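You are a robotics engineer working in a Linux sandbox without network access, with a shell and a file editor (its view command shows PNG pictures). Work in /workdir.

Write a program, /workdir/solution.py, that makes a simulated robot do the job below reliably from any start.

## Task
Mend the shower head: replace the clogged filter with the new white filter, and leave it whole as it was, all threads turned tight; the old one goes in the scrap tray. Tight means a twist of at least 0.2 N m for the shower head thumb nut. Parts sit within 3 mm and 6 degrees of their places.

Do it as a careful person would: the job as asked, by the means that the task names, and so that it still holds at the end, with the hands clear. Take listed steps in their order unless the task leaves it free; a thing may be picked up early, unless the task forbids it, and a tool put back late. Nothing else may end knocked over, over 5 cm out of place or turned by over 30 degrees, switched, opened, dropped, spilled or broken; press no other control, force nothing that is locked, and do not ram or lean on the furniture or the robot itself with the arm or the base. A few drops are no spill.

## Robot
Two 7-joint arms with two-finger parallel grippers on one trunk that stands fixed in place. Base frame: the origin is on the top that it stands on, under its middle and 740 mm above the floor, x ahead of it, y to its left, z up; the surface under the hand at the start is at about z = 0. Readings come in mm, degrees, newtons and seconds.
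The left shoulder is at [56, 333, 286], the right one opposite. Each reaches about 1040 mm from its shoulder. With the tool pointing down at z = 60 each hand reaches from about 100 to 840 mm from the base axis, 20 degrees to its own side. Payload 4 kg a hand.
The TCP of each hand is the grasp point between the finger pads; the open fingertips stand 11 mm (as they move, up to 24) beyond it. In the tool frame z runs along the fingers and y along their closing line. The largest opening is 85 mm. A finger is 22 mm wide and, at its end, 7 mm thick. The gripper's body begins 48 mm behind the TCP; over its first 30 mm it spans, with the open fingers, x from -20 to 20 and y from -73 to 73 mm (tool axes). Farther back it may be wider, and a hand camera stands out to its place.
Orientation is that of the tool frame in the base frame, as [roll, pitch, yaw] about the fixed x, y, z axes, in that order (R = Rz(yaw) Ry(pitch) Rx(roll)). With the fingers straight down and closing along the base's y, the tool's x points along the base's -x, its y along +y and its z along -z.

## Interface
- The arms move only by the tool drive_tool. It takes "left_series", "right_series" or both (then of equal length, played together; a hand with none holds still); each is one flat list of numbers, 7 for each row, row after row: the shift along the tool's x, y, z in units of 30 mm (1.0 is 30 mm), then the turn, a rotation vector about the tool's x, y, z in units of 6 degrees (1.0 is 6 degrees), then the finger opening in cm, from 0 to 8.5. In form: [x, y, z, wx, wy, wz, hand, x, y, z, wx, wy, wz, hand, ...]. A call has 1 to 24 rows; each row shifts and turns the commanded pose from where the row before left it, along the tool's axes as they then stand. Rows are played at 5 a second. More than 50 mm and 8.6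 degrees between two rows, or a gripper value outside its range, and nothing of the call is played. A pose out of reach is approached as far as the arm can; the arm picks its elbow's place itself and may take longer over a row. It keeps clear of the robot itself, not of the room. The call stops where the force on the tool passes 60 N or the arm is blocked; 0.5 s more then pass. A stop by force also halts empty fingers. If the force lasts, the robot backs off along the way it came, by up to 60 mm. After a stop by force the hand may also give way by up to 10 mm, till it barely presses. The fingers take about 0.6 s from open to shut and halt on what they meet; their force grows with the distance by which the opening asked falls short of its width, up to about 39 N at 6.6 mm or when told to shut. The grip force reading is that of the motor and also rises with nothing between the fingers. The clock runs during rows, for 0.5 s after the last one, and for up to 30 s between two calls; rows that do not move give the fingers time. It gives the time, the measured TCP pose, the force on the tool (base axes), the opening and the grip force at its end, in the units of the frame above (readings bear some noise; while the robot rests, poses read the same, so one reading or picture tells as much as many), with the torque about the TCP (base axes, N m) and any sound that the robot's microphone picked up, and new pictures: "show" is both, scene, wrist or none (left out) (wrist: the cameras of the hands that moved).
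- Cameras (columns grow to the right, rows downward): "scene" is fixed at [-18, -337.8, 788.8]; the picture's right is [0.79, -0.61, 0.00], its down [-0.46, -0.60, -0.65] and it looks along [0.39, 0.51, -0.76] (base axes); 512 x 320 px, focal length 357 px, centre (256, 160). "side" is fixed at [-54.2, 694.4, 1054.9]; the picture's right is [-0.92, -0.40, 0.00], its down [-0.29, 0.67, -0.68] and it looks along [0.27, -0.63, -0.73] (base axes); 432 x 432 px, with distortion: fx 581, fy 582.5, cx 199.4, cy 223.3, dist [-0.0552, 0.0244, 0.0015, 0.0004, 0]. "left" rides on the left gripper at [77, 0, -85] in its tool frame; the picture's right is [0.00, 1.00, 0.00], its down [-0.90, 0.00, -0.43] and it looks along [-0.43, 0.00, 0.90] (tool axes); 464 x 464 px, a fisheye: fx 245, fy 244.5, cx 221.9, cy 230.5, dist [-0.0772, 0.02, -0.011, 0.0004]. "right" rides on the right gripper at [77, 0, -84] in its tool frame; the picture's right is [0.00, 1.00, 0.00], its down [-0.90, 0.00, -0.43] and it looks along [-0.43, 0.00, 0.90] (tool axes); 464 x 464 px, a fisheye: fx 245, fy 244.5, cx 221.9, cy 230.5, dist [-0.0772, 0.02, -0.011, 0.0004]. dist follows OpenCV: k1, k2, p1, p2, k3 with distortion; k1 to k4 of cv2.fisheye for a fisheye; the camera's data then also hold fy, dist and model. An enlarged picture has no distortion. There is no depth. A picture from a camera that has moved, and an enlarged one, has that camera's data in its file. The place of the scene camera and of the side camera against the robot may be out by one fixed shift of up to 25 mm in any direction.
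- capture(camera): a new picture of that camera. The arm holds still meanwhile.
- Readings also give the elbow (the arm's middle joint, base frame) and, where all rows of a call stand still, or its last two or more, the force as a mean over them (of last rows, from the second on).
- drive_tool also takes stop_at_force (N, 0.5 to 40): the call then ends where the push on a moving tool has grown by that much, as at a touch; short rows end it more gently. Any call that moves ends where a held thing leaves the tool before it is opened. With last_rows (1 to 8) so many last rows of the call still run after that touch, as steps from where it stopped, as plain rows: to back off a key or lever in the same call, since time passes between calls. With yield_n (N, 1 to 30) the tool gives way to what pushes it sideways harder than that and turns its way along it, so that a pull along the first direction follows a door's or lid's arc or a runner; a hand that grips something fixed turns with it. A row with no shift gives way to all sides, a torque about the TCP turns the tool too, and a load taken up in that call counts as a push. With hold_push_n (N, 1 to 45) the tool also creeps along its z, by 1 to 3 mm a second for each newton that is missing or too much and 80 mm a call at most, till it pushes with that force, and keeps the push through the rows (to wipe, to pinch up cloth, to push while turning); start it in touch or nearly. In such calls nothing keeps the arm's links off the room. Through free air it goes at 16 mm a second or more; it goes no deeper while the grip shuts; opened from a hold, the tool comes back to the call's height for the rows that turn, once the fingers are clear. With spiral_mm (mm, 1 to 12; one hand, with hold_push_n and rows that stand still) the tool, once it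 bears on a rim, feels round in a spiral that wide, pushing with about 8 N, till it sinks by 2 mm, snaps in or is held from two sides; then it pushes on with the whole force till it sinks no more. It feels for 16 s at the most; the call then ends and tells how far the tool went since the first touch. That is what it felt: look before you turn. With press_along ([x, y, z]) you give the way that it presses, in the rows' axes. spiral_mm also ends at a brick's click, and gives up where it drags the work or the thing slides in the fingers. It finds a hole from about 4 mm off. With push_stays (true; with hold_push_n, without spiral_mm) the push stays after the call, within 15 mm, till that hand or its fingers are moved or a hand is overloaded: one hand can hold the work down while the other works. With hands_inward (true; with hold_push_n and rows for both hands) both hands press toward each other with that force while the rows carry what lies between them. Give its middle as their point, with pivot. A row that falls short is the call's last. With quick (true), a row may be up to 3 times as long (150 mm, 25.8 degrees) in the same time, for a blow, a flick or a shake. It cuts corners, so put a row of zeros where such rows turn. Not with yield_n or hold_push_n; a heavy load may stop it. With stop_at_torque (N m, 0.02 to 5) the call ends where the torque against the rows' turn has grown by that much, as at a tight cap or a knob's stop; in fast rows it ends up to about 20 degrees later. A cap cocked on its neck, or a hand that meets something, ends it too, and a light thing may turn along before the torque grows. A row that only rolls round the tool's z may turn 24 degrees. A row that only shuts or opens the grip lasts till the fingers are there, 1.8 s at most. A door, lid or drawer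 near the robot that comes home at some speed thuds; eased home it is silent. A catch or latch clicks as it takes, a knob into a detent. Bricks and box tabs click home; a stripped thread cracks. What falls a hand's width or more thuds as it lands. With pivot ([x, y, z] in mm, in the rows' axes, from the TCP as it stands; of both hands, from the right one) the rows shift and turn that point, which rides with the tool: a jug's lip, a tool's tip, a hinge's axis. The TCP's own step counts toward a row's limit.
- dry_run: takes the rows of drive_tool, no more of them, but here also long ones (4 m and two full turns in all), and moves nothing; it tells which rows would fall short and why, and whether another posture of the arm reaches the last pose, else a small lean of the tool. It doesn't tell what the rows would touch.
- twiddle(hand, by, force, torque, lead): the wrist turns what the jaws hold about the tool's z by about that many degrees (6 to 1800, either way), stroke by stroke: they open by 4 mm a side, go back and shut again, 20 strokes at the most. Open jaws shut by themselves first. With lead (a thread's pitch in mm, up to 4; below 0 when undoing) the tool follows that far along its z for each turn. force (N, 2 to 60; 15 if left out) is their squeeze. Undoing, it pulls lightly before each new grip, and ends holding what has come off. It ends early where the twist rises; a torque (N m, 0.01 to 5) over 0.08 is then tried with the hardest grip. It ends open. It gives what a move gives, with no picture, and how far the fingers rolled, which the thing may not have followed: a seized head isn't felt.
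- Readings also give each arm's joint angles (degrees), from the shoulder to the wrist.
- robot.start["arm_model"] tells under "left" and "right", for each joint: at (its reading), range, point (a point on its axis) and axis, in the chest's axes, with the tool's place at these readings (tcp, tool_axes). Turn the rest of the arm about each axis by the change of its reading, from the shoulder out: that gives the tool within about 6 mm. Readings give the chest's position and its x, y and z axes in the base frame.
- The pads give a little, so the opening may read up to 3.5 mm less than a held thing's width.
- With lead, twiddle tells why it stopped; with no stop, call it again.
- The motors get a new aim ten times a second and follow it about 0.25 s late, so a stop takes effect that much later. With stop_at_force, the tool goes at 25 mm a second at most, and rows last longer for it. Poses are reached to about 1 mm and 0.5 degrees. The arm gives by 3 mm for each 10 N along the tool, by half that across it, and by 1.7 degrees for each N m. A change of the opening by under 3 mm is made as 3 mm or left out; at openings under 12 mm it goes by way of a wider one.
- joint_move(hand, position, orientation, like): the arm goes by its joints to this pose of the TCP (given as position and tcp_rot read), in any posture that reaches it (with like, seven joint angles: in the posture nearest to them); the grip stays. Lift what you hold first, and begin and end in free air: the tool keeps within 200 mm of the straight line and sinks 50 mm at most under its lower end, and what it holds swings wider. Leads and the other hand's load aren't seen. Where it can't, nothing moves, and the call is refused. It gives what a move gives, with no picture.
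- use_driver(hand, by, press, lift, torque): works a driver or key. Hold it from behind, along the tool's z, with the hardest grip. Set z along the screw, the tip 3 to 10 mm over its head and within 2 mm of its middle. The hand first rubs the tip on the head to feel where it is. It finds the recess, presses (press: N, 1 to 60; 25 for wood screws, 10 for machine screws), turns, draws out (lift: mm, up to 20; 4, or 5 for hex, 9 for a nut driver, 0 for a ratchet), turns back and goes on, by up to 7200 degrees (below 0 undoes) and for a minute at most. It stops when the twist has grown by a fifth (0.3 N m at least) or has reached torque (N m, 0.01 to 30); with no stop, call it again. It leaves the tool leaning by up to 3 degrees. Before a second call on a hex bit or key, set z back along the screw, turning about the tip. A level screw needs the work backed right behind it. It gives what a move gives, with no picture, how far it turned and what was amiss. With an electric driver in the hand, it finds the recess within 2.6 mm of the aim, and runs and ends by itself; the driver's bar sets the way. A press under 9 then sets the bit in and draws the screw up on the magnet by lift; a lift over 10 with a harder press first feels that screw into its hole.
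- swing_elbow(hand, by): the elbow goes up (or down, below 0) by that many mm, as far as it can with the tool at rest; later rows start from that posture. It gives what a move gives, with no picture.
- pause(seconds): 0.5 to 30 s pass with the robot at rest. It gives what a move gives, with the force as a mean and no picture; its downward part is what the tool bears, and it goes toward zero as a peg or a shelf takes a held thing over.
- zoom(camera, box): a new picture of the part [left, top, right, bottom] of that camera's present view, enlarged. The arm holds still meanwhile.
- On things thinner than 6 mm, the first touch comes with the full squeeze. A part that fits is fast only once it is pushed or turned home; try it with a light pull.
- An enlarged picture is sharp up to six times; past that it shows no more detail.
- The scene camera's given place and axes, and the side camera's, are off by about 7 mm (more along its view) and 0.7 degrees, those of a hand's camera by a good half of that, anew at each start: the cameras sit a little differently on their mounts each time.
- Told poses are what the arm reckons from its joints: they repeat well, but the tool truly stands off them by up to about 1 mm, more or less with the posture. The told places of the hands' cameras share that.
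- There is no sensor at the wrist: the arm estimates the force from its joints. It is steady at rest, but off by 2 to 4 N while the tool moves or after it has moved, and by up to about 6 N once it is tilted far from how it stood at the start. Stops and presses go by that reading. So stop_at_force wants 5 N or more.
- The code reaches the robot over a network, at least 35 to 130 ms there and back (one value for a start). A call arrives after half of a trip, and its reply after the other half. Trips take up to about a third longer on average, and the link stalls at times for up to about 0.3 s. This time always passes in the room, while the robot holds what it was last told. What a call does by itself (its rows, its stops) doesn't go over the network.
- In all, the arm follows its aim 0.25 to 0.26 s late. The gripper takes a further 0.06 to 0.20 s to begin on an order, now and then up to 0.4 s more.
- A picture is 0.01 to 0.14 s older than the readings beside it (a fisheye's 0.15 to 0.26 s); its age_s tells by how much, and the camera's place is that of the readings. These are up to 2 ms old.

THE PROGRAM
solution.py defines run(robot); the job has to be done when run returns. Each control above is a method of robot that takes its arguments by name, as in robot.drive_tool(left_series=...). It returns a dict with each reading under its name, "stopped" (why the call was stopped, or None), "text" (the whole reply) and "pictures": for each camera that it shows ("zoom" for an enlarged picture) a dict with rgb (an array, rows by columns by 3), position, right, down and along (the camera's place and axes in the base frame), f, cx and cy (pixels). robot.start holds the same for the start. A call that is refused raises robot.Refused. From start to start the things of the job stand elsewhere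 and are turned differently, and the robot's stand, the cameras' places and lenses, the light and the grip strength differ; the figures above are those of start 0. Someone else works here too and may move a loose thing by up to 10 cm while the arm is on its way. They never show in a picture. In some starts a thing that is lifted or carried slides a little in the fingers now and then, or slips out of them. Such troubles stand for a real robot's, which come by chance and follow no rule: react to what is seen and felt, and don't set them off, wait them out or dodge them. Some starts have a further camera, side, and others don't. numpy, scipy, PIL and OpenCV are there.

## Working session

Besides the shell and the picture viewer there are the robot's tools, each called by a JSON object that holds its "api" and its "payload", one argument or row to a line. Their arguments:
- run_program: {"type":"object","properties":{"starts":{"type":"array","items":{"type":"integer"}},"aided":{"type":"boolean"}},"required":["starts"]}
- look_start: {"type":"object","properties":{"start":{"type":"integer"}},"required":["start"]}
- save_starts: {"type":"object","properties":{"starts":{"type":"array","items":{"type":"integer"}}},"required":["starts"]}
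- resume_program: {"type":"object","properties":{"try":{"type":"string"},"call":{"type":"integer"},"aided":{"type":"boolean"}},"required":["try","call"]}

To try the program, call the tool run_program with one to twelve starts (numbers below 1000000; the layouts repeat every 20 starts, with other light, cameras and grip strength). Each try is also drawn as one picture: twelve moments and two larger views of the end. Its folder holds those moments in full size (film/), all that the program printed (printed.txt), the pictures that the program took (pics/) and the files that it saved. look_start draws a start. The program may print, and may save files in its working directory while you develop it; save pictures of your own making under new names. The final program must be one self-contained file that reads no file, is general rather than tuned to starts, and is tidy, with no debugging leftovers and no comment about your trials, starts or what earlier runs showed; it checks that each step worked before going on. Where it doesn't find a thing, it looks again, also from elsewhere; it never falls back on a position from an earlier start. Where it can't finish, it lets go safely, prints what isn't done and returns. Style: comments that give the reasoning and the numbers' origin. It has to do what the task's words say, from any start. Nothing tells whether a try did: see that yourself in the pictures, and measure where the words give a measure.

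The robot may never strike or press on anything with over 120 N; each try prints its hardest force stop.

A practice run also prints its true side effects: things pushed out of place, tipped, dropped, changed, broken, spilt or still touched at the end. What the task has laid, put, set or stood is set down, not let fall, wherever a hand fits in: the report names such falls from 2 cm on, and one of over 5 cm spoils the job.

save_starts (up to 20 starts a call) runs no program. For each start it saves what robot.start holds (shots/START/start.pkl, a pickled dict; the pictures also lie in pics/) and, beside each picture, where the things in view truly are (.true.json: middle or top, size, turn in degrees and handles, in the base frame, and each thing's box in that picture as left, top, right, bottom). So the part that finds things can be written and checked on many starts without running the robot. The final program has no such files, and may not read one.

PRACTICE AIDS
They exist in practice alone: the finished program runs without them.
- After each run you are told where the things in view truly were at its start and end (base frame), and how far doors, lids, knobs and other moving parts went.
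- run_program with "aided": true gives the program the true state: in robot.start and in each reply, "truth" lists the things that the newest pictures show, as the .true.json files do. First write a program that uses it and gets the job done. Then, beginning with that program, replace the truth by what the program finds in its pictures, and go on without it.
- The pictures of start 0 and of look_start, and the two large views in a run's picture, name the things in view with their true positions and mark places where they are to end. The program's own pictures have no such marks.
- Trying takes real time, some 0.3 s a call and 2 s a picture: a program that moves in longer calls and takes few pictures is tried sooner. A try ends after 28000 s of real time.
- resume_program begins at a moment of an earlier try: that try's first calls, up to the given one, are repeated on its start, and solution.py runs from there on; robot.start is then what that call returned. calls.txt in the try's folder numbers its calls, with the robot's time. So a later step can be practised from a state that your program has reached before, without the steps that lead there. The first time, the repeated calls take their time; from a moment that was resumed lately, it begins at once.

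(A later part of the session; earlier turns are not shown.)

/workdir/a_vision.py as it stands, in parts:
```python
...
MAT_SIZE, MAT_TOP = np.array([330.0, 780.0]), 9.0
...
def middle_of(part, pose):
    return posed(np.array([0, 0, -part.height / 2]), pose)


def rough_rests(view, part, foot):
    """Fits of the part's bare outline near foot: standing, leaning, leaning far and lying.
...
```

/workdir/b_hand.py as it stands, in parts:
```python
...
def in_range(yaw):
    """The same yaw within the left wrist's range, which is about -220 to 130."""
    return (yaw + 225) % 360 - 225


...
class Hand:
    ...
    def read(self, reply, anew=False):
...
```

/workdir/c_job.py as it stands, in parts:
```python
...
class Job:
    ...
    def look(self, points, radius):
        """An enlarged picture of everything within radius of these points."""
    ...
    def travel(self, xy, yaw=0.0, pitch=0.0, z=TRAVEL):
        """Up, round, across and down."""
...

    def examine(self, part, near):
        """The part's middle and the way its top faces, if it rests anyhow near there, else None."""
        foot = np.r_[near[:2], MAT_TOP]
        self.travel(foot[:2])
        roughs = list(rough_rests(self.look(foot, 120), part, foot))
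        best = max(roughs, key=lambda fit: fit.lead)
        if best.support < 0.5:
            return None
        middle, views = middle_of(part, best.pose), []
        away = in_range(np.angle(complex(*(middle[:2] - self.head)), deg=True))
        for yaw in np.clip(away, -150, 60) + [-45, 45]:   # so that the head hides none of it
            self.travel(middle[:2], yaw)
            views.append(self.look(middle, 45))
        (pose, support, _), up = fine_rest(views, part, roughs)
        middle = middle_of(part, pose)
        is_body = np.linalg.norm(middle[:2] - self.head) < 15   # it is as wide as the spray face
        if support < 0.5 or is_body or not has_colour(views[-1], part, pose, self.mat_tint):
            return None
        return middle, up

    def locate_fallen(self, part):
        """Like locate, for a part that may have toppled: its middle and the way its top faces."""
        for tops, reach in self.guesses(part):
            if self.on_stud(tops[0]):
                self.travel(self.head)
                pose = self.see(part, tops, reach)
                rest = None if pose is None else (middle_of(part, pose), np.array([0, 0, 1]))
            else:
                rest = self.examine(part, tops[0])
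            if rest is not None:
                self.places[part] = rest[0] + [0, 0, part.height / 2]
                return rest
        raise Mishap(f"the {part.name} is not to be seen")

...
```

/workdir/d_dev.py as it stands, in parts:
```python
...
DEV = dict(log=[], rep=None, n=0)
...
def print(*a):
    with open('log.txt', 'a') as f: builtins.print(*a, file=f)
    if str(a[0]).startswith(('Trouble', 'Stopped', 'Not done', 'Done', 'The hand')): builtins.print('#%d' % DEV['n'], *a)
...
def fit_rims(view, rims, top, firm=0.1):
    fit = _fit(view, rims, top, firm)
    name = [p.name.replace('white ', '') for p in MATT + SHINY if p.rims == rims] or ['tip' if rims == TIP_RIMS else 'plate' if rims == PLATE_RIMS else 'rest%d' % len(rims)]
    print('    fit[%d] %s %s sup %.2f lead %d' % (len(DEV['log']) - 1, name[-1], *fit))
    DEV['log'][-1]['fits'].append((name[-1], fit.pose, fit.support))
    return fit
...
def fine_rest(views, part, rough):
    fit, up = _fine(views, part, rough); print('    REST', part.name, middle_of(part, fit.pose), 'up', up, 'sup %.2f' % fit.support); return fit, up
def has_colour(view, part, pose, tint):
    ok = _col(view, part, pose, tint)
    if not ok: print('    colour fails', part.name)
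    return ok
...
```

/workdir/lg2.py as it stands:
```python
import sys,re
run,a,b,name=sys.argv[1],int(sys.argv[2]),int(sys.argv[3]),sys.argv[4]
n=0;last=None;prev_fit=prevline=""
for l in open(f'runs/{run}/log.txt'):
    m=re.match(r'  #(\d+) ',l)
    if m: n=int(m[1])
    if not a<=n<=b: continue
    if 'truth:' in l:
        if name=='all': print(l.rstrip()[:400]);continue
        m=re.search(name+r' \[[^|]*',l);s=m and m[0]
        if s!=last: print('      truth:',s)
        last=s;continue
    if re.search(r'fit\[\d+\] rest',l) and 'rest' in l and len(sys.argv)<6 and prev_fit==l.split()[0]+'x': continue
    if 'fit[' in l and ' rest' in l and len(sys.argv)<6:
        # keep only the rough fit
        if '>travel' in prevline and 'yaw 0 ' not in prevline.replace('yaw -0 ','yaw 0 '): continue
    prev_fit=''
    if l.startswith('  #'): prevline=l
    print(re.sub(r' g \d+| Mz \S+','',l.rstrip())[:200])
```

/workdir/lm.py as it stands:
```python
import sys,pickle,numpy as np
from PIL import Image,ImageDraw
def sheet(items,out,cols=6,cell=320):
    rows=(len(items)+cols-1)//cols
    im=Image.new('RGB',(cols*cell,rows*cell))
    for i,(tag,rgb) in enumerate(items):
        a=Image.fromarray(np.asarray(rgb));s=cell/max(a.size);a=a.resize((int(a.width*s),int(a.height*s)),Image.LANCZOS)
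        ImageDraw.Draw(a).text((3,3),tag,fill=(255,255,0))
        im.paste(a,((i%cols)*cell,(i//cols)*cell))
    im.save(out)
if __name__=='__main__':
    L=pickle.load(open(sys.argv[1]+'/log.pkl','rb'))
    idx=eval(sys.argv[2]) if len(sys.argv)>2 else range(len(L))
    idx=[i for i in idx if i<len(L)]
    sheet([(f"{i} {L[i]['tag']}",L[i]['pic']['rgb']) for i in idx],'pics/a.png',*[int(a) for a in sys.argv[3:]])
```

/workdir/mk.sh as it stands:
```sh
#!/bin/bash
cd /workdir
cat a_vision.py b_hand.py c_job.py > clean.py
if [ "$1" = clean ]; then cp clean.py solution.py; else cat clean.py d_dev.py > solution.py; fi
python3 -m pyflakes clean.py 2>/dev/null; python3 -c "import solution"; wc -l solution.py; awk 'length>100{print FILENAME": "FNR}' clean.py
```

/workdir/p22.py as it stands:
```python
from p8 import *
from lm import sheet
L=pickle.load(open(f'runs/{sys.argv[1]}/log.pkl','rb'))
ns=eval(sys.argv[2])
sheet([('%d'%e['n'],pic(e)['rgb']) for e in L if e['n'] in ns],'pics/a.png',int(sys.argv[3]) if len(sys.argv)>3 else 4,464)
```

```bash
cd /workdir && python3 - <<'EOF'
s=open('c_job.py').read()
old=s[s.index('    def examine('):s.index('    def locate_fallen(')]
new='''    def examine(self, part, near):
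        """The part's middle and the way its top faces, if it rests anyhow near there, else None."""
        foot, roughs, views = np.r_[near[:2], MAT_TOP], [], []
        away = in_range(np.angle(complex(*(foot[:2] - self.head)), deg=True))
        for yaw in np.clip(away, -150, 60) + [-45, 45]:   # the camera's side; the head hides none
            self.travel(foot[:2], yaw)
            roughs += rough_rests(self.look(foot, 120), part, foot)
            views.append(self.look(foot + [0, 0, part.height / 2], part.width / 2 + 25))
        (pose, support, _), up = fine_rest(views, part, roughs)
        middle = middle_of(part, pose)
        is_body = np.linalg.norm(middle[:2] - self.head) < 15   # it is as wide as the spray face
        if support < 0.55 or is_body or not has_colour(views[-1], part, pose, self.mat_tint):
            return None
        return middle, up

'''
s=s.replace(old,new)
open('c_job.py','w').write(s)
s=open('d_dev.py').read()
s=s.replace("    print('    fit[%d] %s","    if name[-1][:4] != 'rest': print('    fit[%d] %s").replace("print('    REST', part.name,","print('    REST[%d]' % (len(DEV['log']) - 1), part.name,")
open('d_dev.py','w').write(s)
EOF
python3 mkres.py 013_start20 200 e_drop.py seed=2 "names=['FACE','LIMITER','NEW','WHEEL','NUT']*2"
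```

```text
1258 solution.py
```

{"api": "resume_program", "payload": {
  "try": "013_start20",
  "call": 200,
  "aided": true
}}

```text
start 20: the program ran to its end; ended at 1898 s after 839 calls; force stops 0; side effects: none; picture: runs/018_start20/film.png
truly, at the start (base frame, mm): white filter middle [459.0, -40.0, 15.0], turned -8.0 degrees; spray face middle [330.0, 110.0, 81.0], turned -90.0 degrees; shower head thumb nut middle [330.0, 110.0, 108.0], turned -90.0 degrees; scrap tray top [310.0, -170.0, 13.0], turned -90.0 degrees; shower head body middle [330.0, 110.0, 61.0], turned -90.0 degrees; shower head leaflet middle [637.0, 110.0, 133.0], turned -90.0 degrees; shower head parts board middle [360.0, 110.0, 13.0], turned -90.0 degrees; scrap tray middle [310.0, -170.0, 20.0], turned -90.0 degrees
truly, at the end (base frame, mm): white filter middle [269.0, 138.0, 15.0], turned -38.0 degrees; flow limiter middle [429.0, 170.0, 15.0], turned 108.0 degrees; swirl wheel middle [282.0, 97.0, 23.0], turned -104.0 degrees; spray face middle [401.0, 271.0, 29.0], turned -156.0 degrees; shower head thumb nut middle [167.0, 199.0, 13.0], turned -105.0 degrees; clogged filter middle [312.0, -170.0, 19.0], turned -88.0 degrees; scrap tray top [310.0, -170.0, 13.0], turned -90.0 degrees; shower head body middle [330.0, 110.0, 61.0], turned -90.0 degrees; shower head parts board middle [360.0, 110.0, 13.0], turned -90.0 degrees; scrap tray middle [310.0, -170.0, 20.0], turned -90.0 degrees; shower head leaflet middle [637.0, 110.0, 133.0], turned -90.0 degrees
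#17 spray face aimed [-2. 33.] -> (array([ 24., 175.]), [4.0, 71.0], 'tilt', 90)
#126    parked {'name': 'spray face', 'centre': [441.0, 161.0, 29.0], 'size': [56.0, 55.0, 40.0], 'yaw': 159.0, 'tilt': 0, 'foot_top_z': [9.0, 49.0]}
#141 flow limiter aimed [34. 22.] -> (array([67., 65.]), [9.0, 20.0], 'tilt', 180)
#162    mishap it has been moved
#177    mishap it has been moved
#196 white filter aimed [ 8. 19.] -> (array([126.,  -8.]), [9.0, 21.0], 'tilt', 180)
#295    parked {'name': 'white filter', 'centre': [430.0, 51.0, 15.0], 'size': [40.0, 38.0, 12.0], 'yaw': -36.0, 'tilt': 0, 'foot_top_z': [9.0, 21.0]}
#310 swirl wheel aimed [-23. -35.] -> (array([-28., -19.]), [26.0, 37.0], 'tilt', 0)
#360    mishap the swirl wheel is not to be seen
#404    mishap the swirl wheel is not to be seen
#425 thumb nut aimed [-38.  17.] -> (array([-163.,   90.]), [-5.0, 30.0], 'tilt', 90)
#485    mishap the thumb nut is not to be seen
#527    mishap the fingers did not close on it
#546 spray face aimed [-44. -49.] -> (array([-74., -65.]), [9.0, 49.0], 'tilt', 180)
#647    parked {'name': 'spray face', 'centre': [401.0, 271.0, 29.0], 'size': [56.0, 55.0, 40.0], 'yaw': -156.0, 'tilt': 0, 'foot_top_z': [9.0, 49.0]}
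#664 flow limiter aimed [-19.  16.] -> (array([-16., -57.]), [9.0, 20.0], 'tilt', 180)
#700    parked {'name': 'flow limiter', 'centre': [429.0, 170.0, 15.0], 'size': [30.0, 29.0, 11.0], 'yaw': 108.0, 'tilt': 180, 'foot_top_z': [9.0, 20.0]}
#717 white filter aimed [-55.  -4.] -> (array([-61.,  29.]), [9.0, 21.0], 'tilt', 0)
#739    mishap stopped in row 8 (left hand): the force on the tool changed by as much as was asked; the commanded pose now lies on the row's line, as far along as the tool got
#755    mishap stopped in row 7 (left hand): the force on the tool changed by as much as was asked; the commanded pose now lies on the row's line, as far along as the tool got
#795 mishap in drop the swirl wheel is not to be seen
#833 mishap in drop the thumb nut is not to be seen
```

```bash
cd /workdir && python3 lg2.py 018_start20 139 178 "flow limiter" x| cut -c1-170; python3 lg2.py 018_start20 308 345 "swirl wheel" x | grep "REST\|truth\|colour"; python3 lg2.py 018_start20 423 527 "thumb nut" x | grep "REST\|truth\|colour\|shift"| cut -c1-170;  python3 lg2.py 018_start20 715 756 "white filter" x | cut -c1-170; grep REST runs/018_start20/log.txt | awk '{print $2,$3,$NF}' | sort | uniq -c | awk '{a[$2" "$3]=a[$2" "$3]" "$4}END{for(k in a)print k":"a[k]}'
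```

```text
  #139 t691 drop>take_posture at [357.0, 86.4, 330.5] aim [357.6  86.1 330. ] yaw -0 w 41.6 F [-1.4, -0.9, 1.7]   q [ 38  10  -1  91   0  79 -39]
  #140 t693 drop>take_posture at [329.4, 40.0, 330.0] aim [357.6  86.1 330. ] yaw -0 w 41.6 F [-0.9, -1.2, 0.8]   q [ 59  12  15  89  -3  79 -43]
      truth: flow limiter [397.0, 174.0] z[9.0, 20.0] tilt180 
  #142 t696 examine>travel at [432.5, 49.4, 170.4] aim [431.1  48.8 170. ] yaw -76 w 41.6 F [-2.5, 0.1, 2.2]   q [ 17  33 -30  94  19  59  22]
  #145 t700 examine>travel at [431.4, 49.1, 169.7] aim [431.1  48.8 170. ] yaw 14 w 41.6 F [0.0, 1.0, 2.4]   q [ 62  32  38  96 -22  60 -31]
    REST[50] flow limiter [446.73  69.88  24.91] up [-0.65  0.71  0.26] sup 0.00
  #148 t703 surveys>take_posture at [431.0, 49.8, 330.4] aim [431.2  49.  330. ] yaw 14 w 41.6 F [0.1, 0.8, -0.9]   q [ 62  24  40  77 -15  85 -38]
  #149 t705 surveys>take_posture at [330.0, 40.1, 330.2] aim [431.2  49.  330. ] yaw 0 w 41.6 F [0.1, -1.0, 2.0]   q [ 59  12  16  89  -3  80 -44]
  #150 t706 surveys>travel at [330.4, 40.1, 330.1] aim [330.  40. 330.] yaw -0 w 41.6 F [0.2, -0.9, 2.4]   q [ 59  12  16  89  -4  80 -43]
  #152 t709 examine>travel at [397.4, 173.8, 168.9] aim [397.1 174.1 170. ] yaw -1 w 41.6 F [-2.8, -1.3, 2.5]   q [ 39  19  19 113  -8  49 -15]
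  #155 t713 examine>travel at [396.8, 173.0, 170.0] aim [397.1 174.1 170. ] yaw 89 w 41.6 F [-1.3, -0.2, 1.8]   q [ 78  43  86 114 -46  70 -63]
    REST[55] flow limiter [397.54 172.93  15.05] up [-0.  0.  1.] sup 0.87
  #158 t717 locate>travel at [397.4, 172.9, 169.4] aim [397.5 172.9 170. ] yaw 0 w 41.6 F [-2.2, -0.9, 1.8]   q [ 40  19  19 113  -8  50 -16]
    fit[56] flow limiter [396.86 172.59  19.93  -0.05  -0.2 ] sup 0.72 lead 50
  #160 t718 body>fetch at [398.3, 172.6, 170.0] aim [397.4 172.9 169.7] yaw -30 w 47.6 F [-2.2, -1.1, 1.5]
  #161 t724 body>fetch at [397.3, 172.7, 64.8] aim [396.9 172.6  64.7] yaw -30 w 47.6 F [-1.9, -1.1, 2.5]
    fit[57] flow limiter [397.08 173.02  20.13  -0.09  -1.  ] sup 0.50 lead 0
  #163 t725 let_go>release at [397.4, 172.6, 65.1] aim [397.1  172.65  64.75] yaw -30 w 47.6 F [-1.6, -1.0, 2.5]
  #164 t727 let_go>release at [396.7, 172.5, 170.1] aim [397.1 172.6 170. ] yaw -30 w 47.6 F [0.4, 0.7, 1.3]
  #165 t729 body>take_posture at [395.9, 172.7, 330.3] aim [396.9 172.6 330. ] yaw -30 w 47.6 F [-1.9, 2.2, 1.2]   q [21  9 -5 93  1 78  4]
  #166 t732 body>take_posture at [330.0, 40.4, 330.0] aim [396.9 172.6 330. ] yaw -0 w 47.6 F [-0.9, 1.1, 1.4]   q [ 59  12  16  89  -3  80 -43]
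  #167 t734 examine>travel at [396.0, 172.5, 170.1] aim [396.9 172.6 170. ] yaw -1 w 47.6 F [-1.7, 0.1, 2.0]   q [ 40  19  19 113  -8  50 -16]
  #170 t738 examine>travel at [397.2, 171.8, 170.0] aim [396.9 172.6 170. ] yaw 89 w 47.6 F [-2.3, 0.1, 0.8]   q [ 78  43  86 114 -46  70 -63]
    REST[61] flow limiter [397.6  172.87  15.24] up [-0.  0.  1.] sup 0.87
  #173 t742 locate>travel at [397.3, 173.2, 170.0] aim [397.6 172.9 170. ] yaw -0 w 47.6 F [-2.3, 0.1, 2.1]   q [ 39  19  19 113  -8  50 -16]
    fit[62] flow limiter [397.26 172.85  20.13  -0.05   0.14] sup 0.73 lead 52
  #175 t744 body>fetch at [397.6, 173.2, 169.8] aim [397.5 173.  170. ] yaw -30 w 47.6 F [-1.4, -0.3, 0.7]
  #176 t749 body>fetch at [396.5, 172.9, 64.4] aim [397.3 172.9  64.8] yaw -30 w 47.6 F [-1.6, -0.2, 3.4]
    fit[63] flow limiter [397.04 173.14  19.77   0.12  -0.87] sup 0.51 lead 2
  #178 t750 let_go>release at [396.6, 172.8, 64.7] aim [396.9 172.9  64.6] yaw -30 w 47.6 F [-1.6, -0.1, 3.2]
      truth: swirl wheel [302.0, 90.0] z[26.0, 37.0] tilt0 
    REST[100] swirl wheel [390.98 309.82  29.  ] up [-0.5  -0.87  0.  ] sup 0.00
    REST[105] swirl wheel [302.04  88.09  31.56] up [-0.  0.  1.] sup 0.79
    colour fails swirl wheel
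    colour fails swirl wheel
      truth: thumb nut [167.0, 199.0] z[-5.0, 30.0] tilt90 
    REST[143] thumb nut [381.89 246.48  22.5 ] up [-0.87 -0.5  -0.  ] sup 0.00
    REST[150] thumb nut [311.18 146.49  24.88] up [-0.   -0.93  0.37] sup 0.53
    REST[154] thumb nut [330.91  82.68  27.31] up [-0.29  0.89  0.34] sup 0.36
    REST[160] thumb nut [326.6  142.68  40.09] up [ 0.01  0.99 -0.1 ] sup 0.50
    REST[164] thumb nut [330.35 134.36  25.44] up [-0.42 -0.87  0.26] sup 0.37
    REST[170] thumb nut [353.79 112.51  21.06] up [-0.97 -0.07  0.23] sup 0.31
    REST[175] thumb nut [396.93 210.31  23.85] up [ 0.86 -0.43  0.26] sup 0.00
    REST[182] thumb nut [311.29 146.    24.82] up [-0.   -0.93  0.38] sup 0.53
    REST[186] thumb nut [329.32  83.09  21.03] up [-0.33  0.89  0.31] sup 0.34
    REST[190] thumb nut [361.04 112.16  39.42] up [-0.98  0.    0.19] sup 0.61
  #524 t1314 shift>travel at [361.6, 112.2, 170.1] aim [361.  112.2 170. ] yaw -0 w 39.2 F [-0.3, 1.3, 0.7]   q [ 56  19  26 113 -11  50 -24]
  #525 t1315 stand_up>shift at [361.4, 112.2, 170.1] aim [361.3  112.2  170.05] yaw -0 w 45.2 F [-0.7, 2.2, 0.5]
  #526 t1320 stand_up>shift at [361.7, 112.9, 54.0] aim [361.  112.2  54.4] yaw 0 w 45.2 F [-1.9, 2.1, 1.5]
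  #527 t1322 stand_up>shift at [366.6, 111.6, 57.1] aim [361.35 112.55  54.2 ] yaw 0 w 14.4 F [4.3, 0.2, 3.2]
  #715 t1723 drop>take_posture at [281.3, 61.3, 330.5] aim [281.8  60.4 330. ] yaw -0 w 52.0 F [-2.3, -2.7, 0.5]   q [ 97   6  52  98  -5  78 -43]
  #716 t1725 drop>take_posture at [329.8, 39.8, 330.3] aim [281.8  60.4 330. ] yaw 0 w 52.0 F [-3.7, -0.6, -0.7]   q [ 60  12  17  89  -3  79 -43]
      truth: white filter [269.0, 138.0] z[9.0, 21.0] tilt0 
  #718 t1729 examine>travel at [430.2, 50.9, 169.1] aim [430.5  49.8 170. ] yaw -75 w 52.0 F [-3.1, -0.4, 3.4]   q [ 17  33 -30  94  19  59  22]
  #721 t1732 examine>travel at [430.8, 49.8, 169.8] aim [430.5  49.8 170. ] yaw 15 w 52.0 F [-2.8, -1.6, 1.1]   q [ 62  32  38  96 -23  60 -31]
    REST[244] white filter [424.41  38.94  29.  ] up [-0.77  0.64  0.  ] sup 0.00
  #724 t1737 surveys>take_posture at [430.5, 50.5, 330.4] aim [430.6  49.8 330. ] yaw 15 w 52.0 F [-3.4, -0.3, -0.4]   q [ 62  24  40  77 -15  85 -38]
  #725 t1738 surveys>take_posture at [329.6, 40.5, 330.1] aim [430.6  49.8 330. ] yaw 0 w 52.0 F [-3.2, -2.3, 1.0]   q [ 60  12  16  89  -3  79 -44]
  #726 t1740 surveys>travel at [330.2, 39.4, 329.8] aim [330.  40. 330.] yaw 0 w 52.0 F [-2.9, -2.1, 0.6]   q [ 59  12  16  89  -3  79 -43]
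  #728 t1745 examine>travel at [274.7, 138.8, 170.4] aim [275.  138.5 170. ] yaw 165 w 52.0 F [-2.0, -0.7, 0.3]   q [-17  32 -82 124  39  58 108]
  #731 t1749 examine>travel at [275.3, 138.9, 170.0] aim [275.  138.5 170. ] yaw -105 w 52.0 F [-0.6, -0.3, 0.0]   q [ 26  10 -18 126   4  45  59]
    REST[249] white filter [269.41 136.41  15.04] up [0. 0. 1.] sup 0.99
  #734 t1754 locate>travel at [269.8, 136.3, 170.0] aim [269.4 136.4 170. ] yaw 0 w 52.0 F [-2.1, -0.7, 0.8]   q [ 93  13  60 128 -15  47 -24]
    fit[250] filter [268.91 136.72  21.07   0.22  -0.07] sup 1.00 lead 302
  #736 t1756 body>fetch at [269.3, 136.2, 170.0] aim [269.6 136.4 170. ] yaw -60 w 58.0 F [-2.2, -0.2, 1.3]
  #737 t1761 body>fetch at [269.4, 137.1, 64.2] aim [268.9 136.7  63.7] yaw -60 w 58.0 F [-3.4, 0.7, 0.8]
    fit[251] filter [269.   137.03  21.04  -0.03  -0.38] sup 0.97 lead 288
  #739 t1764 body>fetch at [271.2, 138.1, 43.8] aim [269.  137.   33.7] yaw -60 w 58.8 F [-3.7, 0.9, 6.6] STOP stopped in row 8 (left hand): the force on the tool changed
  #740 t1765 let_go>release at [271.3, 138.1, 43.8] aim [271.2 138.1  43.8] yaw -60 w 58.8 F [-3.2, 1.3, 6.5]
  #741 t1767 let_go>release at [271.5, 138.5, 169.8] aim [271.2 138.1 170. ] yaw -60 w 58.0 F [-1.6, -0.2, 0.7]
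  #742 t1769 body>take_posture at [270.6, 138.7, 330.2] aim [271.4 138.3 330. ] yaw -60 w 58.0 F [-2.6, -0.4, 1.1]   q [ 57  -4  14 106   1  78  17]
  #743 t1772 body>take_posture at [329.7, 40.2, 330.2] aim [271.4 138.3 330. ] yaw 0 w 58.0 F [-4.1, 1.7, 0.5]   q [ 59  12  15  89  -3  80 -44]
  #744 t1778 examine>travel at [269.1, 136.7, 170.4] aim [268.9 136.7 170. ] yaw 165 w 58.0 F [-1.9, -0.6, 0.3]   q [-17  31 -82 125  38  57 108]
  #747 t1781 examine>travel at [269.1, 135.7, 169.9] aim [268.9 136.7 170. ] yaw -105 w 58.0 F [-2.9, -0.1, -0.6]   q [ 26  10 -18 126   4  45  58]
    REST[255] white filter [269.4  136.28  15.18] up [0. 0. 1.] sup 0.99
  #750 t1786 locate>travel at [269.2, 136.1, 169.6] aim [269.4 136.3 170. ] yaw 0 w 58.0 F [-2.4, 0.0, -0.5]   q [ 94  12  61 128 -16  47 -23]
    fit[256] filter [268.86 137.11  20.74   0.18  -0.16] sup 0.99 lead 300
  #752 t1789 body>fetch at [268.8, 136.4, 169.6] aim [269.3 136.2 169.8] yaw -60 w 58.0 F [-1.3, -0.6, 1.2]
  #753 t1794 body>fetch at [269.0, 137.1, 63.5] aim [268.9 137.1  63.6] yaw -60 w 58.0 F [-2.9, 0.9, 1.5]
    fit[257] filter [269.08 136.98  21.02  -0.07  -0.31] sup 0.97 lead 288
  #755 t1796 body>fetch at [271.4, 137.9, 43.7] aim [269.1 137.   33.6] yaw -59 w 59.2 F [-2.3, 0.0, 4.8] STOP stopped in row 7 (left hand): the force on the tool changed
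  #756 t1797 let_go>release at [271.5, 137.9, 43.7] aim [271.4 137.9  43.7] yaw -59 w 59.2 F [-2.0, 0.0, 4.8]
swirl wheel: 0.00 0.79 0.81
white filter: 0.00 0.87 0.98 0.99 1.00
thumb nut: 0.00 0.31 0.34 0.36 0.37 0.50 0.53 0.61
spray face: 0.04 0.12 0.19 0.29 0.53 0.54 0.61 0.72 0.75 0.77 0.79 0.80 0.81
flow limiter: 0.00 0.87 0.98
```

```bash
cd /workdir && python3 p22.py 018_start20 "(154,157,159,162,129,132,686,689)" 4; python3 lg2.py 018_start20 664 700 "flow limiter" x| grep fit
```

```text
    fit[233] flow limiter [313.75  50.53  20.7    0.03  -0.06] sup 0.98 lead 110
    fit[234] flow limiter [313.41  50.52  20.19  -0.23  -0.31] sup 0.97 lead 108
    fit[235] flow limiter [312.71  50.7   35.29  -0.18  -0.09] sup 0.84 lead 78
    fit[236] flow limiter [429.78 169.64  20.09   0.28  -0.01] sup 1.00 lead 114
```

View /workdir/pics/a.png

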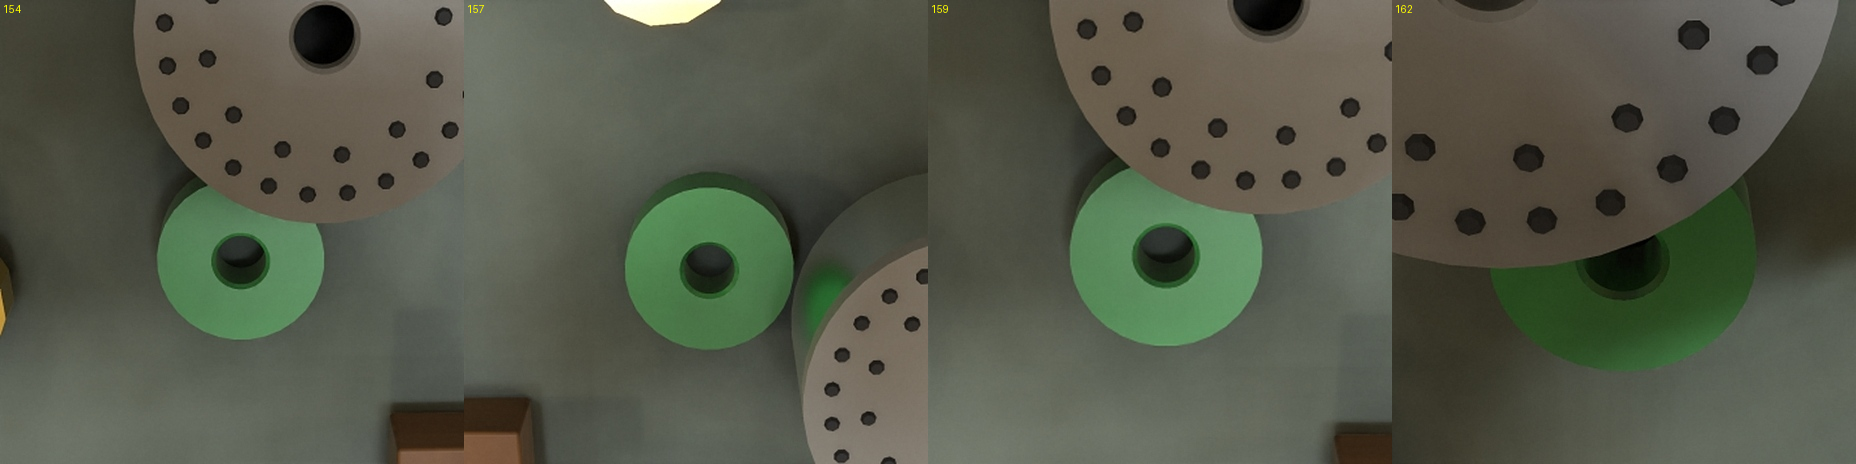

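```bash
cd /workdir && wc -l a_vision.py b_hand.py c_job.py d_dev.py && cat mk.sh && cat a_vision.py
```

```text
  400 a_vision.py
  149 b_hand.py
  641 c_job.py
   68 d_dev.py
 1258 total
#!/bin/bash
cd /workdir
cat a_vision.py b_hand.py c_job.py > clean.py
if [ "$1" = clean ]; then cp clean.py solution.py; else cat clean.py d_dev.py > solution.py; fi
python3 -m pyflakes clean.py 2>/dev/null; python3 -c "import solution"; wc -l solution.py; awk 'length>100{print FILENAME": "FNR}' clean.py
"""Mend the shower head: swap its clogged filter for the new white one.

The head stands in a holder with its stud upright. On the stud sit, from below,
the filter, the flow limiter, the swirl wheel, the spray face and the thumb nut.
The left hand takes them off, lays the old filter in the scrap tray, builds the
stack up again on the new filter and tightens the nut. Every place comes from
the hand cameras; the constants are only the sizes and colours of the things.

Units: mm, degrees, N and N m, in the base frame.
"""
import contextlib
import itertools
from collections import namedtuple
from functools import partial

import cv2
import numpy as np
from scipy.ndimage import median_filter
from scipy.optimize import least_squares
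from scipy.spatial.transform import Rotation

# ------------------------------------------------------------------ the things
# Sizes and heights are measured on the parts with the calibrated hand camera.
MAT_SIZE, MAT_TOP = np.array([330.0, 780.0]), 9.0
TRAY_SIZE, TRAY_FLOOR, TRAY_RIM = np.array([85.0, 100.0]), 13.0, 31.0
HOLDER_WIDTH, HOLDER_TOP = 70.0, 26.0
PLATE_TOP, STUD_TOP = 61.0, 112.0   # the plate is the body's upper face
THREAD_START = 108.5   # the nut's foot when it rests loose on the stud's lead-in
PITCH = 1.25           # M8, right-handed
JET_RADIUS, JETS = 23.4, 24   # the outer ring of holes in the spray face

# A rim is an edge that the camera can see on a round part: its radius, its level
# from the top face, which stretch of it shows, how many points stand for it, and
# whether it is lighter (1) or darker (-1) outside; 0 is any change of colour.
Rim = namedtuple("Rim", "radius level shows points sign", defaults=("all", 64, 0))
# seat is the height of the part's foot in the whole head. mouth is how far under
# the top face its bore begins. tint is (log R/G, log B/G) less that of the mat,
# which cancels the colour cast of light and camera. under is the rims that it shows
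# upside down, unless both of its ends are alike.
Part = namedtuple("Part", "name width height seat mouth tint rims under", defaults=[None])

BORE = Rim(4.5, -0.75, points=24)
DISC = Rim(20, 0), Rim(20, -12, "near"), BORE
GROOVES = tuple(Rim(radius + 3.2 * k, 0, "all", 24, sign)   # every second one's two edges
                for k in range(4) for radius, sign in ((8, -1), (8.85, 1)))
OLD = Part("clogged filter", 40, 12, 61, 12, (0.37, -0.30), DISC + GROOVES, DISC)
NEW = Part("white filter", 40, 12, 61, 12, (0.15, -0.05), DISC + GROOVES, DISC)
LIMITER = Part("flow limiter", 30, 11, 73, 11, (-0.33, -0.40),
               (Rim(15, 0), Rim(15, -11, "near"), BORE))
WHEEL = Part("swirl wheel", 40, 11, 84, 11, (-0.14, 0.38),
             (Rim(16.5, 0), Rim(16.45, -11.3, "near"), BORE))
CUP = Rim(28, 0, points=96), Rim(28, -40.3, "near")
FACE = Part("spray face", 56, 40, 61, 4, (0.12, 0.02), CUP + (Rim(28, -5, "near"), BORE),
            CUP + (Rim(23.6, -1), Rim(23.2, -34.3, "far"), Rim(5.3, -35, points=24)))
KNURL = Rim(13.26, 0), Rim(13.26, -10.1, "near")
NUT = Part("thumb nut", 27, 14, 101, 14, (0.35, -0.75), KNURL + (Rim(4.3, -0.6, points=12),),
           KNURL + (Rim(5, 4, points=12), Rim(8.4, 4, "near"), Rim(8.5, 0.3, "near")))
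TIP_RIMS = (Rim(2.95, 0, points=16), Rim(3.9, -1.25, "far", 32)) + tuple(
    Rim(3.9, level, "flanks") for level in range(-2, -10, -1))
PLATE_RIMS = (Rim(28, 0, points=96),)
MATT = (OLD, NEW, LIMITER, WHEEL)
SHINY = (FACE, NUT)   # they mirror what is near, so their tint is only a hint


def seated_top(part):
    return part.seat + part.height


# ---------------------------------------------------------------------- vision
def rotation(vector):
    return Rotation.from_rotvec(vector, degrees=True).as_matrix()


def circle(radius, angles, z=0.0):
    return np.stack([radius * np.cos(angles), radius * np.sin(angles), z + 0 * angles], -1)


def plane(centre, half, step):
    """A level grid of points round centre, indexed [x, y]."""
    x, y = (np.arange(-(h // step), h // step + 1) * step for h in np.broadcast_to(half, 2))
    x, y = np.meshgrid(x, y, indexing="ij")
    return np.stack([x, y, 0 * x], -1) + centre


def lookup(image, pixels):
    pixels = pixels.astype(np.float32)
    return cv2.remap(image, pixels[..., 0], pixels[..., 1], cv2.INTER_LINEAR,
                     borderMode=cv2.BORDER_REPLICATE)


def blur(image, sigma):
    return cv2.GaussianBlur(image, (0, 0), sigma)


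class Camera:
    """A camera as it was told, moved by mount: a shift and a turn in its own axes."""

    def __init__(self, told, mount):
        self.told = told
        axes = np.stack([told["right"], told["down"], told["along"]], 1)
        self.eye = told["position"] + axes @ mount[:3]
        self.axes = axes @ rotation(mount[3:])

    def project(self, points):
        told, d = self.told, (np.asarray(points, float) - self.eye) @ self.axes
        if told.get("model") == "fisheye":
            off = np.hypot(d[..., 0], d[..., 1]) + 1e-9
            angle = np.arctan2(off, d[..., 2])
            gain = angle * np.polyval([*told["dist"][::-1], 1], angle ** 2) / off
        else:
            gain = 1 / d[..., 2]
        return np.stack([told["cx"] + told["f"] * d[..., 0] * gain,
                         told["cy"] + told.get("fy", told["f"]) * d[..., 1] * gain], -1)

    def scale(self, point):
        """Pixels per mm at that point."""
        return self.told["f"] / np.linalg.norm(point - self.eye)

    def at_height(self, point, z):
        """The point at height z that the camera sees in the same direction."""
        return self.eye + (point - self.eye) * (z - self.eye[2]) / (point[2] - self.eye[2])


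class View(Camera):
    """A picture as log brightness and two log colour ratios, which shade hardly changes."""

    def __init__(self, picture, mount):
        super().__init__(picture, mount)
        r, g, b = np.moveaxis(np.log(picture["rgb"].astype(np.float32) + 8), -1, 0)
        self.image = np.stack([(r + g + b) / 3, r - g, b - g], -1)

    def sample(self, points):
        return lookup(self.image, self.project(points))

    def covers(self, points):
        """Which points lie in the frame and in the lens's image circle (62 degrees)."""
        pixels, d = self.project(points), points - self.eye
        inside = (pixels > 2) & (pixels < np.array(self.image.shape[1::-1]) - 3)
        return inside.all(-1) & (d @ self.axes[:, 2] > 0.47 * np.linalg.norm(d, axis=-1))


def find_mat(views):
    """The mat's middle, from where its less red colour begins and ends, or None."""
    step, (half_x, half_y) = 5, (MAT_SIZE / 10).astype(int)
    points = plane([400, 100, MAT_TOP], (400, 800), step)   # all that the arms can reach
    score = 0
    for view in views:
        colour = view.sample(points)
        cool = blur(colour[..., 2] / 2 - colour[..., 1], 1)
        seen = cv2.erode(view.covers(points).astype(np.uint8), np.ones((7, 7), np.uint8))
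        gx, gy = (np.clip(g, -0.05, 0.05) * seen for g in np.gradient(cool))
        gx, gy = cv2.blur(gx, (2 * half_y, 1)), cv2.blur(gy, (1, 2 * half_x))
        score = score + (np.roll(gx, half_x, 0) - np.roll(gx, -half_x, 0)
                         + np.roll(gy, half_y, 1) - np.roll(gy, -half_y, 1))
    # A border seen in full adds 0.05, so this asks for about two of them.
    return points.reshape(-1, 3)[score.argmax()] if score.max() > 0.09 else None


def find_tray(view, near, reach, mat_tint):
    """The red tray's middle and the bearing of its short side, or None."""
    points = plane([near[0], near[1], TRAY_RIM], reach, 2)
    tint = view.sample(points)[..., 1:] - mat_tint
    red = (tint[..., 0] > 0.62) & (tint[..., 1] > -0.25) & view.covers(points)
    red = cv2.morphologyEx(red.astype(np.uint8), cv2.MORPH_CLOSE, np.ones((3, 3), np.uint8))
    outlines = cv2.findContours(red, cv2.RETR_EXTERNAL, cv2.CHAIN_APPROX_SIMPLE)[0]
    for outline in sorted(outlines, key=cv2.contourArea, reverse=True)[:2]:
        corners = points[outline[:, 0, 1], outline[:, 0, 0], :2].astype(np.float32)
        middle, size, bearing = cv2.minAreaRect(corners)
        if np.all(abs(np.sort(size) - TRAY_SIZE) < 14):   # seen aslant, a wall adds to it
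            return np.array(middle), bearing + (90 if size[0] > size[1] else 0)
    return None


def likely_places(view, part, level, mat, mat_tint):
    """Where the part's middle may be at that level, by size and colour; the best first."""
    step = 2
    points = plane(mat - [45, 0, 0], MAT_SIZE / 2 + [40, 80], step)   # short of the leaflet
    beyond = (abs(points - mat)[..., :2] - MAT_SIZE / 2).max(-1)
    # The fingers fill the picture from about 30 rows under its middle.
    seen = view.covers(points) & (view.project(points)[..., 1] < view.told["cy"] + 22)
    colour = view.sample(points)
    odd = np.zeros_like(colour)
    for ground in (seen & (beyond < -6), seen & (beyond > 10)):   # the mat and the bench
        odd[ground] = colour[ground] - np.median(colour[ground], 0)
    odd -= cv2.resize(median_filter(odd[::4, ::4], (15, 15, 1)), odd.shape[1::-1])   # broad shade
    odd = np.minimum(np.linalg.norm(odd * [0.5, 1, 1], axis=-1), 0.3)
    miss = np.linalg.norm(colour[..., 1:] - mat_tint - part.tint, axis=-1)
    spread = 0.4 if part in SHINY else 0.3
    score = blur(odd * np.exp(-(miss / spread) ** 2), part.width / 3 / step)
    peaks = (score == cv2.dilate(score, np.ones((15, 15), np.uint8))) & (score > 0.02)
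    return [view.at_height(point, level) for point in points[peaks][np.argsort(-score[peaks])]]


Jets = namedtuple("Jets", "view centre pixels angles phase")


def find_jets(view, near):
    """The ring of dark holes in the spray face, or None."""
    step = 0.2
    points = plane(near, 45, step)
    shade = blur(view.sample(points)[..., 0], 3)
    i, j = np.add(np.nonzero((shade == cv2.erode(shade, np.ones((11, 11))))[12:-12, 12:-12]), 12)
    # A hole is 2.3 mm wide, so 2.2 mm from its middle it is lighter all round.
    di, dj = np.round(circle(11, np.arange(12) * np.pi / 6).T[:2]).astype(int)
    depth = np.sort(shade[i[:, None] + di, j[:, None] + dj], 1)[:, 1] - shade[i, j]
    deepest = [k for k in np.argsort(-depth)[:50] if depth[k] > 0.1]
    if len(deepest) < 9:
        return None
    i, j = i[deepest], j[deepest]
    holes = points[i, j]
    for axis, (a, b) in enumerate(((shade[i - 1, j], shade[i + 1, j]),
                                   (shade[i, j - 1], shade[i, j + 1]))):
        holes[:, axis] += step * (a - b) / (2 * (a + b - 2 * shade[i, j]) + 1e-9)
    # Of the circles through any three holes, take the one with the most evenly spaced holes.
    z = holes[:, 0] + 1j * holes[:, 1]
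    a, b, c = z[np.array(list(itertools.combinations(range(len(z)), 3))).T]
    w = (c - a) / (b - a)
    centres = a + (b - a) * (w - abs(w) ** 2) / (2j * w.imag + 1e-12)
    radii, spokes = abs(centres - a)[:, None], z - centres[:, None]
    on = (abs(abs(spokes) - radii) < 0.5) & (abs(radii / JET_RADIUS - 1) < 0.12)
    even = (on * np.exp(1j * JETS * np.angle(spokes))).sum(1)
    best = abs(even).argmax()
    if abs(even[best]) < 9:
        return None
    middle = np.array([centres[best].real, centres[best].imag, near[2]])
    return Jets(view, middle, view.project(holes[on[best]]), np.angle(spokes[best, on[best]]),
                np.angle(even[best]) / JETS)


def jet_misses(jets, camera, centre, phase, turn):
    """How far, in mm, the holes are seen from a true ring at centre that is turned by turn."""
    spacing = 2 * np.pi / JETS
    angles = np.round((jets.angles - phase) / spacing) * spacing + phase + turn
    pixels = camera.project(circle(JET_RADIUS, angles) + centre)
    return (pixels - jets.pixels).ravel() / camera.scale(jets.centre)


def jets_level(jets):
    """The height of the spray face, from how large its ring of holes looks."""
    return least_squares(lambda x: jet_misses(jets, jets.view, x[:3], jets.phase, x[3]),
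                         np.r_[jets.centre, 0], loss="soft_l1", f_scale=0.3).x[2]


def calibrate(sightings):
    """The camera's true mount and the head's place, so that all sightings of the jets agree.

    Returns them with the remaining error in mm.
    """
    first = sightings[0]

    def errors(x):
        out = [x[:3] / 20, x[3:6] / 2]   # lean slightly toward the mount as told
        centre = np.r_[x[6:8], seated_top(FACE)]
        out += [jet_misses(jets, Camera(jets.view.told, x[:6]), centre, first.phase, x[8])
                for jets in sightings]
        return np.concatenate(out)

    found = least_squares(errors, np.r_[np.zeros(6), first.centre[:2], 0],
                          loss="soft_l1", f_scale=0.3)
    return found.x[:6], found.x[6:8], found.fun.std()


def trace(camera, rims, pose):
    """The rims' visible points on the part, their pixels, outward normals and signs."""
    to_eye = (camera.eye - pose[:3]) @ rotation([pose[3], pose[4], 0])
    bearing, rows = np.arctan2(to_eye[1], to_eye[0]), []
    if to_eye[2] < 0:   # from behind the top face, only the near side of the outer rims shows
        rims = [rim._replace(shows=rim.shows.replace("all", "near"))
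                for rim in rims if rim.radius >= rims[0].radius]
    for k, rim in enumerate(rims):
        around = (np.arange(rim.points) + 0.38 * k) * 2 * np.pi / rim.points
        flank = np.arccos(min(1.0, rim.radius / np.hypot(*to_eye[:2])))   # the outline's edge
        off = abs((around + np.pi) % (2 * np.pi) - np.pi)
        around = {"all": around, "near": around[off < flank - 0.1], "far": around[off > flank],
                  "flanks": np.array([-flank, flank])}[rim.shows] + bearing
        outward = circle(1, around)
        along = np.cross([0, 0, 1], outward) if rim.shows != "flanks" else 0 * outward + [0, 0, 1]
        rows.append(np.c_[circle(rim.radius, around, rim.level), outward, along,
                          np.full(len(around), rim.sign)])
    points, outward, along, signs = np.split(np.concatenate(rows), [3, 6, 9], axis=1)
    pixels = camera.project(posed(points, pose))
    normals = (camera.project(posed(points + 0.1 * along, pose)) - pixels)[:, ::-1] * [-1, 1]
    outside = camera.project(posed(points + 0.1 * outward, pose)) - pixels
    normals *= (np.sign((outside * normals).sum(1)) / np.linalg.norm(normals, axis=1))[:, None]
    return points, pixels, normals, signs[:, 0]


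def posed(points, pose):
    """pose is the top face's middle and the part's tilt about x and y."""
    return points @ rotation([pose[3], pose[4], 0]).T + pose[:3]


def contrast(image, pixels, across, signs):
    step = lookup(image, pixels + across) - lookup(image, pixels - across)
    weights = np.float32([1.2, 1.6, 1.6])   # colour counts more, as shadows have little of it
    return np.where(signs == 0, np.linalg.norm(step * weights, axis=-1),
                    np.maximum(1.7 * signs * step[..., 0], 0))


def search_rims(view, rims, guesses, reach):
    """The pose where the rims lie on the most contrast, within a level shift of a guess.

    A guess is a pose, or only the place of an upright part.
    """
    image, best, best_score = blur(view.image, 1.5), None, -1
    # Within a tile of 10 mm the outline only shifts, so it is traced once a tile.
    tiles = plane(0, reach, 10).reshape(-1, 3)
    for guess, tile in itertools.product(np.atleast_2d(guesses), tiles):
        top, tilt = guess[:3] + tile, np.r_[guess, 0, 0][3:5]
        _, pixels, normals, signs = trace(view, rims, np.r_[top, tilt])
        places = plane(top, min(reach, 5), 2 / view.scale(top)).reshape(-1, 3)
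        shifts = view.project(places) - view.project(top)
        # The logarithm lets many faint edges outweigh a few strong ones.
        scores = np.log1p(contrast(image, pixels + shifts[:, None], 2 * normals, signs) / 0.06)
        scores = scores.mean(1)
        if scores.max() > best_score:
            best, best_score = np.r_[places[scores.argmax()], tilt], scores.max()
    return best


Fit = namedtuple("Fit", "pose support lead")


def fit_rims(view, rims, start, firm=0.1):
    """Refine a pose by pulling the rims onto the nearest edges.

    firm ties height and tilt to where they began. support is the share of the rims'
    points that found their edge, and lead by how many they outnumber the rest.
    """
    image = blur(view.image, 1.0)
    pose, ties = start, np.array([0.1, 0.1, firm, 1.5 * firm, 1.5 * firm])
    for window in (5, 4, 3, 3):   # pixels to either side
        points, pixels, normals, signs = trace(view, rims, pose)
        offsets = np.arange(-window, window + 0.1, 0.25)
        profile = contrast(image, pixels + offsets[:, None, None] * normals, 1.2 * normals, signs)
        peak, strength = offsets[profile.argmax(0)], profile.max(0)
        found = (abs(peak) < window) & (strength > 0.05)   # the grain stays under 0.05
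        edges, weights = pixels + peak[:, None] * normals, found * np.minimum(strength / 0.15, 1)

        def misses(x):
            return ((view.project(posed(points, x)) - edges) * normals).sum(1)

        pose = least_squares(lambda x: np.r_[weights * misses(x), ties * (x - start)],
                             pose, loss="cauchy", f_scale=0.8).x
    found &= abs(misses(pose)) < max(1.2, 0.25 * view.scale(pose[:3]))
    return Fit(pose, found.mean(), found.sum() - (~found).sum())


def match(view, rims, guesses, reach, firm=0.1):
    return fit_rims(view, rims, search_rims(view, rims, guesses, reach), firm)


def with_flanks(rims):
    """These rims and the straight outline between the first two: most of a lying part's."""
    return rims + tuple(Rim(rims[0].radius, level, "flanks")
                        for level in np.arange(rims[1].level + 1, -1, 1.5))


def middle_of(part, pose):
    return posed(np.array([0, 0, -part.height / 2]), pose)


def rough_rests(view, part, foot):
    """Fits of the part's bare outline near foot: standing, leaning, leaning far and lying.

    One view can't tell a lean toward the camera from one away, so each kind gets its fit.
    """
    for tilts in ((0,), (15, 30), (45, 60), (75, 90)):
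        poses = []
        for tilt in tilts:
            sin, cos = np.sin(np.radians(tilt)), np.cos(np.radians(tilt))
            middle = foot + [0, 0, (part.width * sin + part.height * cos) / 2]
            for turn in circle(tilt, np.linspace(0, 2 * np.pi, int(35 * sin) + 1, endpoint=False)):
                poses.append(np.r_[middle + rotation(turn)[:, 2] * part.height / 2, turn[:2]])
        yield match(view, with_flanks(part.rims[:2]), poses, 0.4 * part.width, firm=3)


def fine_rest(views, part, roughs):
    """The fit that close views bear out best, and which way the part's top then faces."""
    ends = [(part.rims, 1)] + ([(part.under, -1)] if part.under else [])
    trials = []
    for (rims, end), fit in itertools.product(ends, roughs):
        fits = []
        for view in views:
            fit = match(view, with_flanks(rims), [fit.pose], 5)
            fits.append(fit)
        _, supports, leads = zip(*fits)
        up = end * rotation([*fit.pose[3:], 0])[:, 2]
        trials.append((Fit(fit.pose, np.mean(supports), sum(leads)), up))
    return max(trials, key=lambda trial: trial[0].lead)


def has_colour(view, part, pose, mat_tint):
    """Whether the top face at that pose is nearer to this part's colour than to another's."""
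    if part in SHINY:
        return True
    angles = np.linspace(0, 2 * np.pi, 40, endpoint=False)
    rings = [circle(r, angles) for r in np.linspace(6.5, min(part.rims[0].radius, 17) - 1.5, 5)]
    tint = np.median(view.sample(posed(np.stack(rings), pose)), (0, 1))[1:] - mat_tint
    return part is min(MATT, key=lambda other: np.linalg.norm(tint - other.tint))
```

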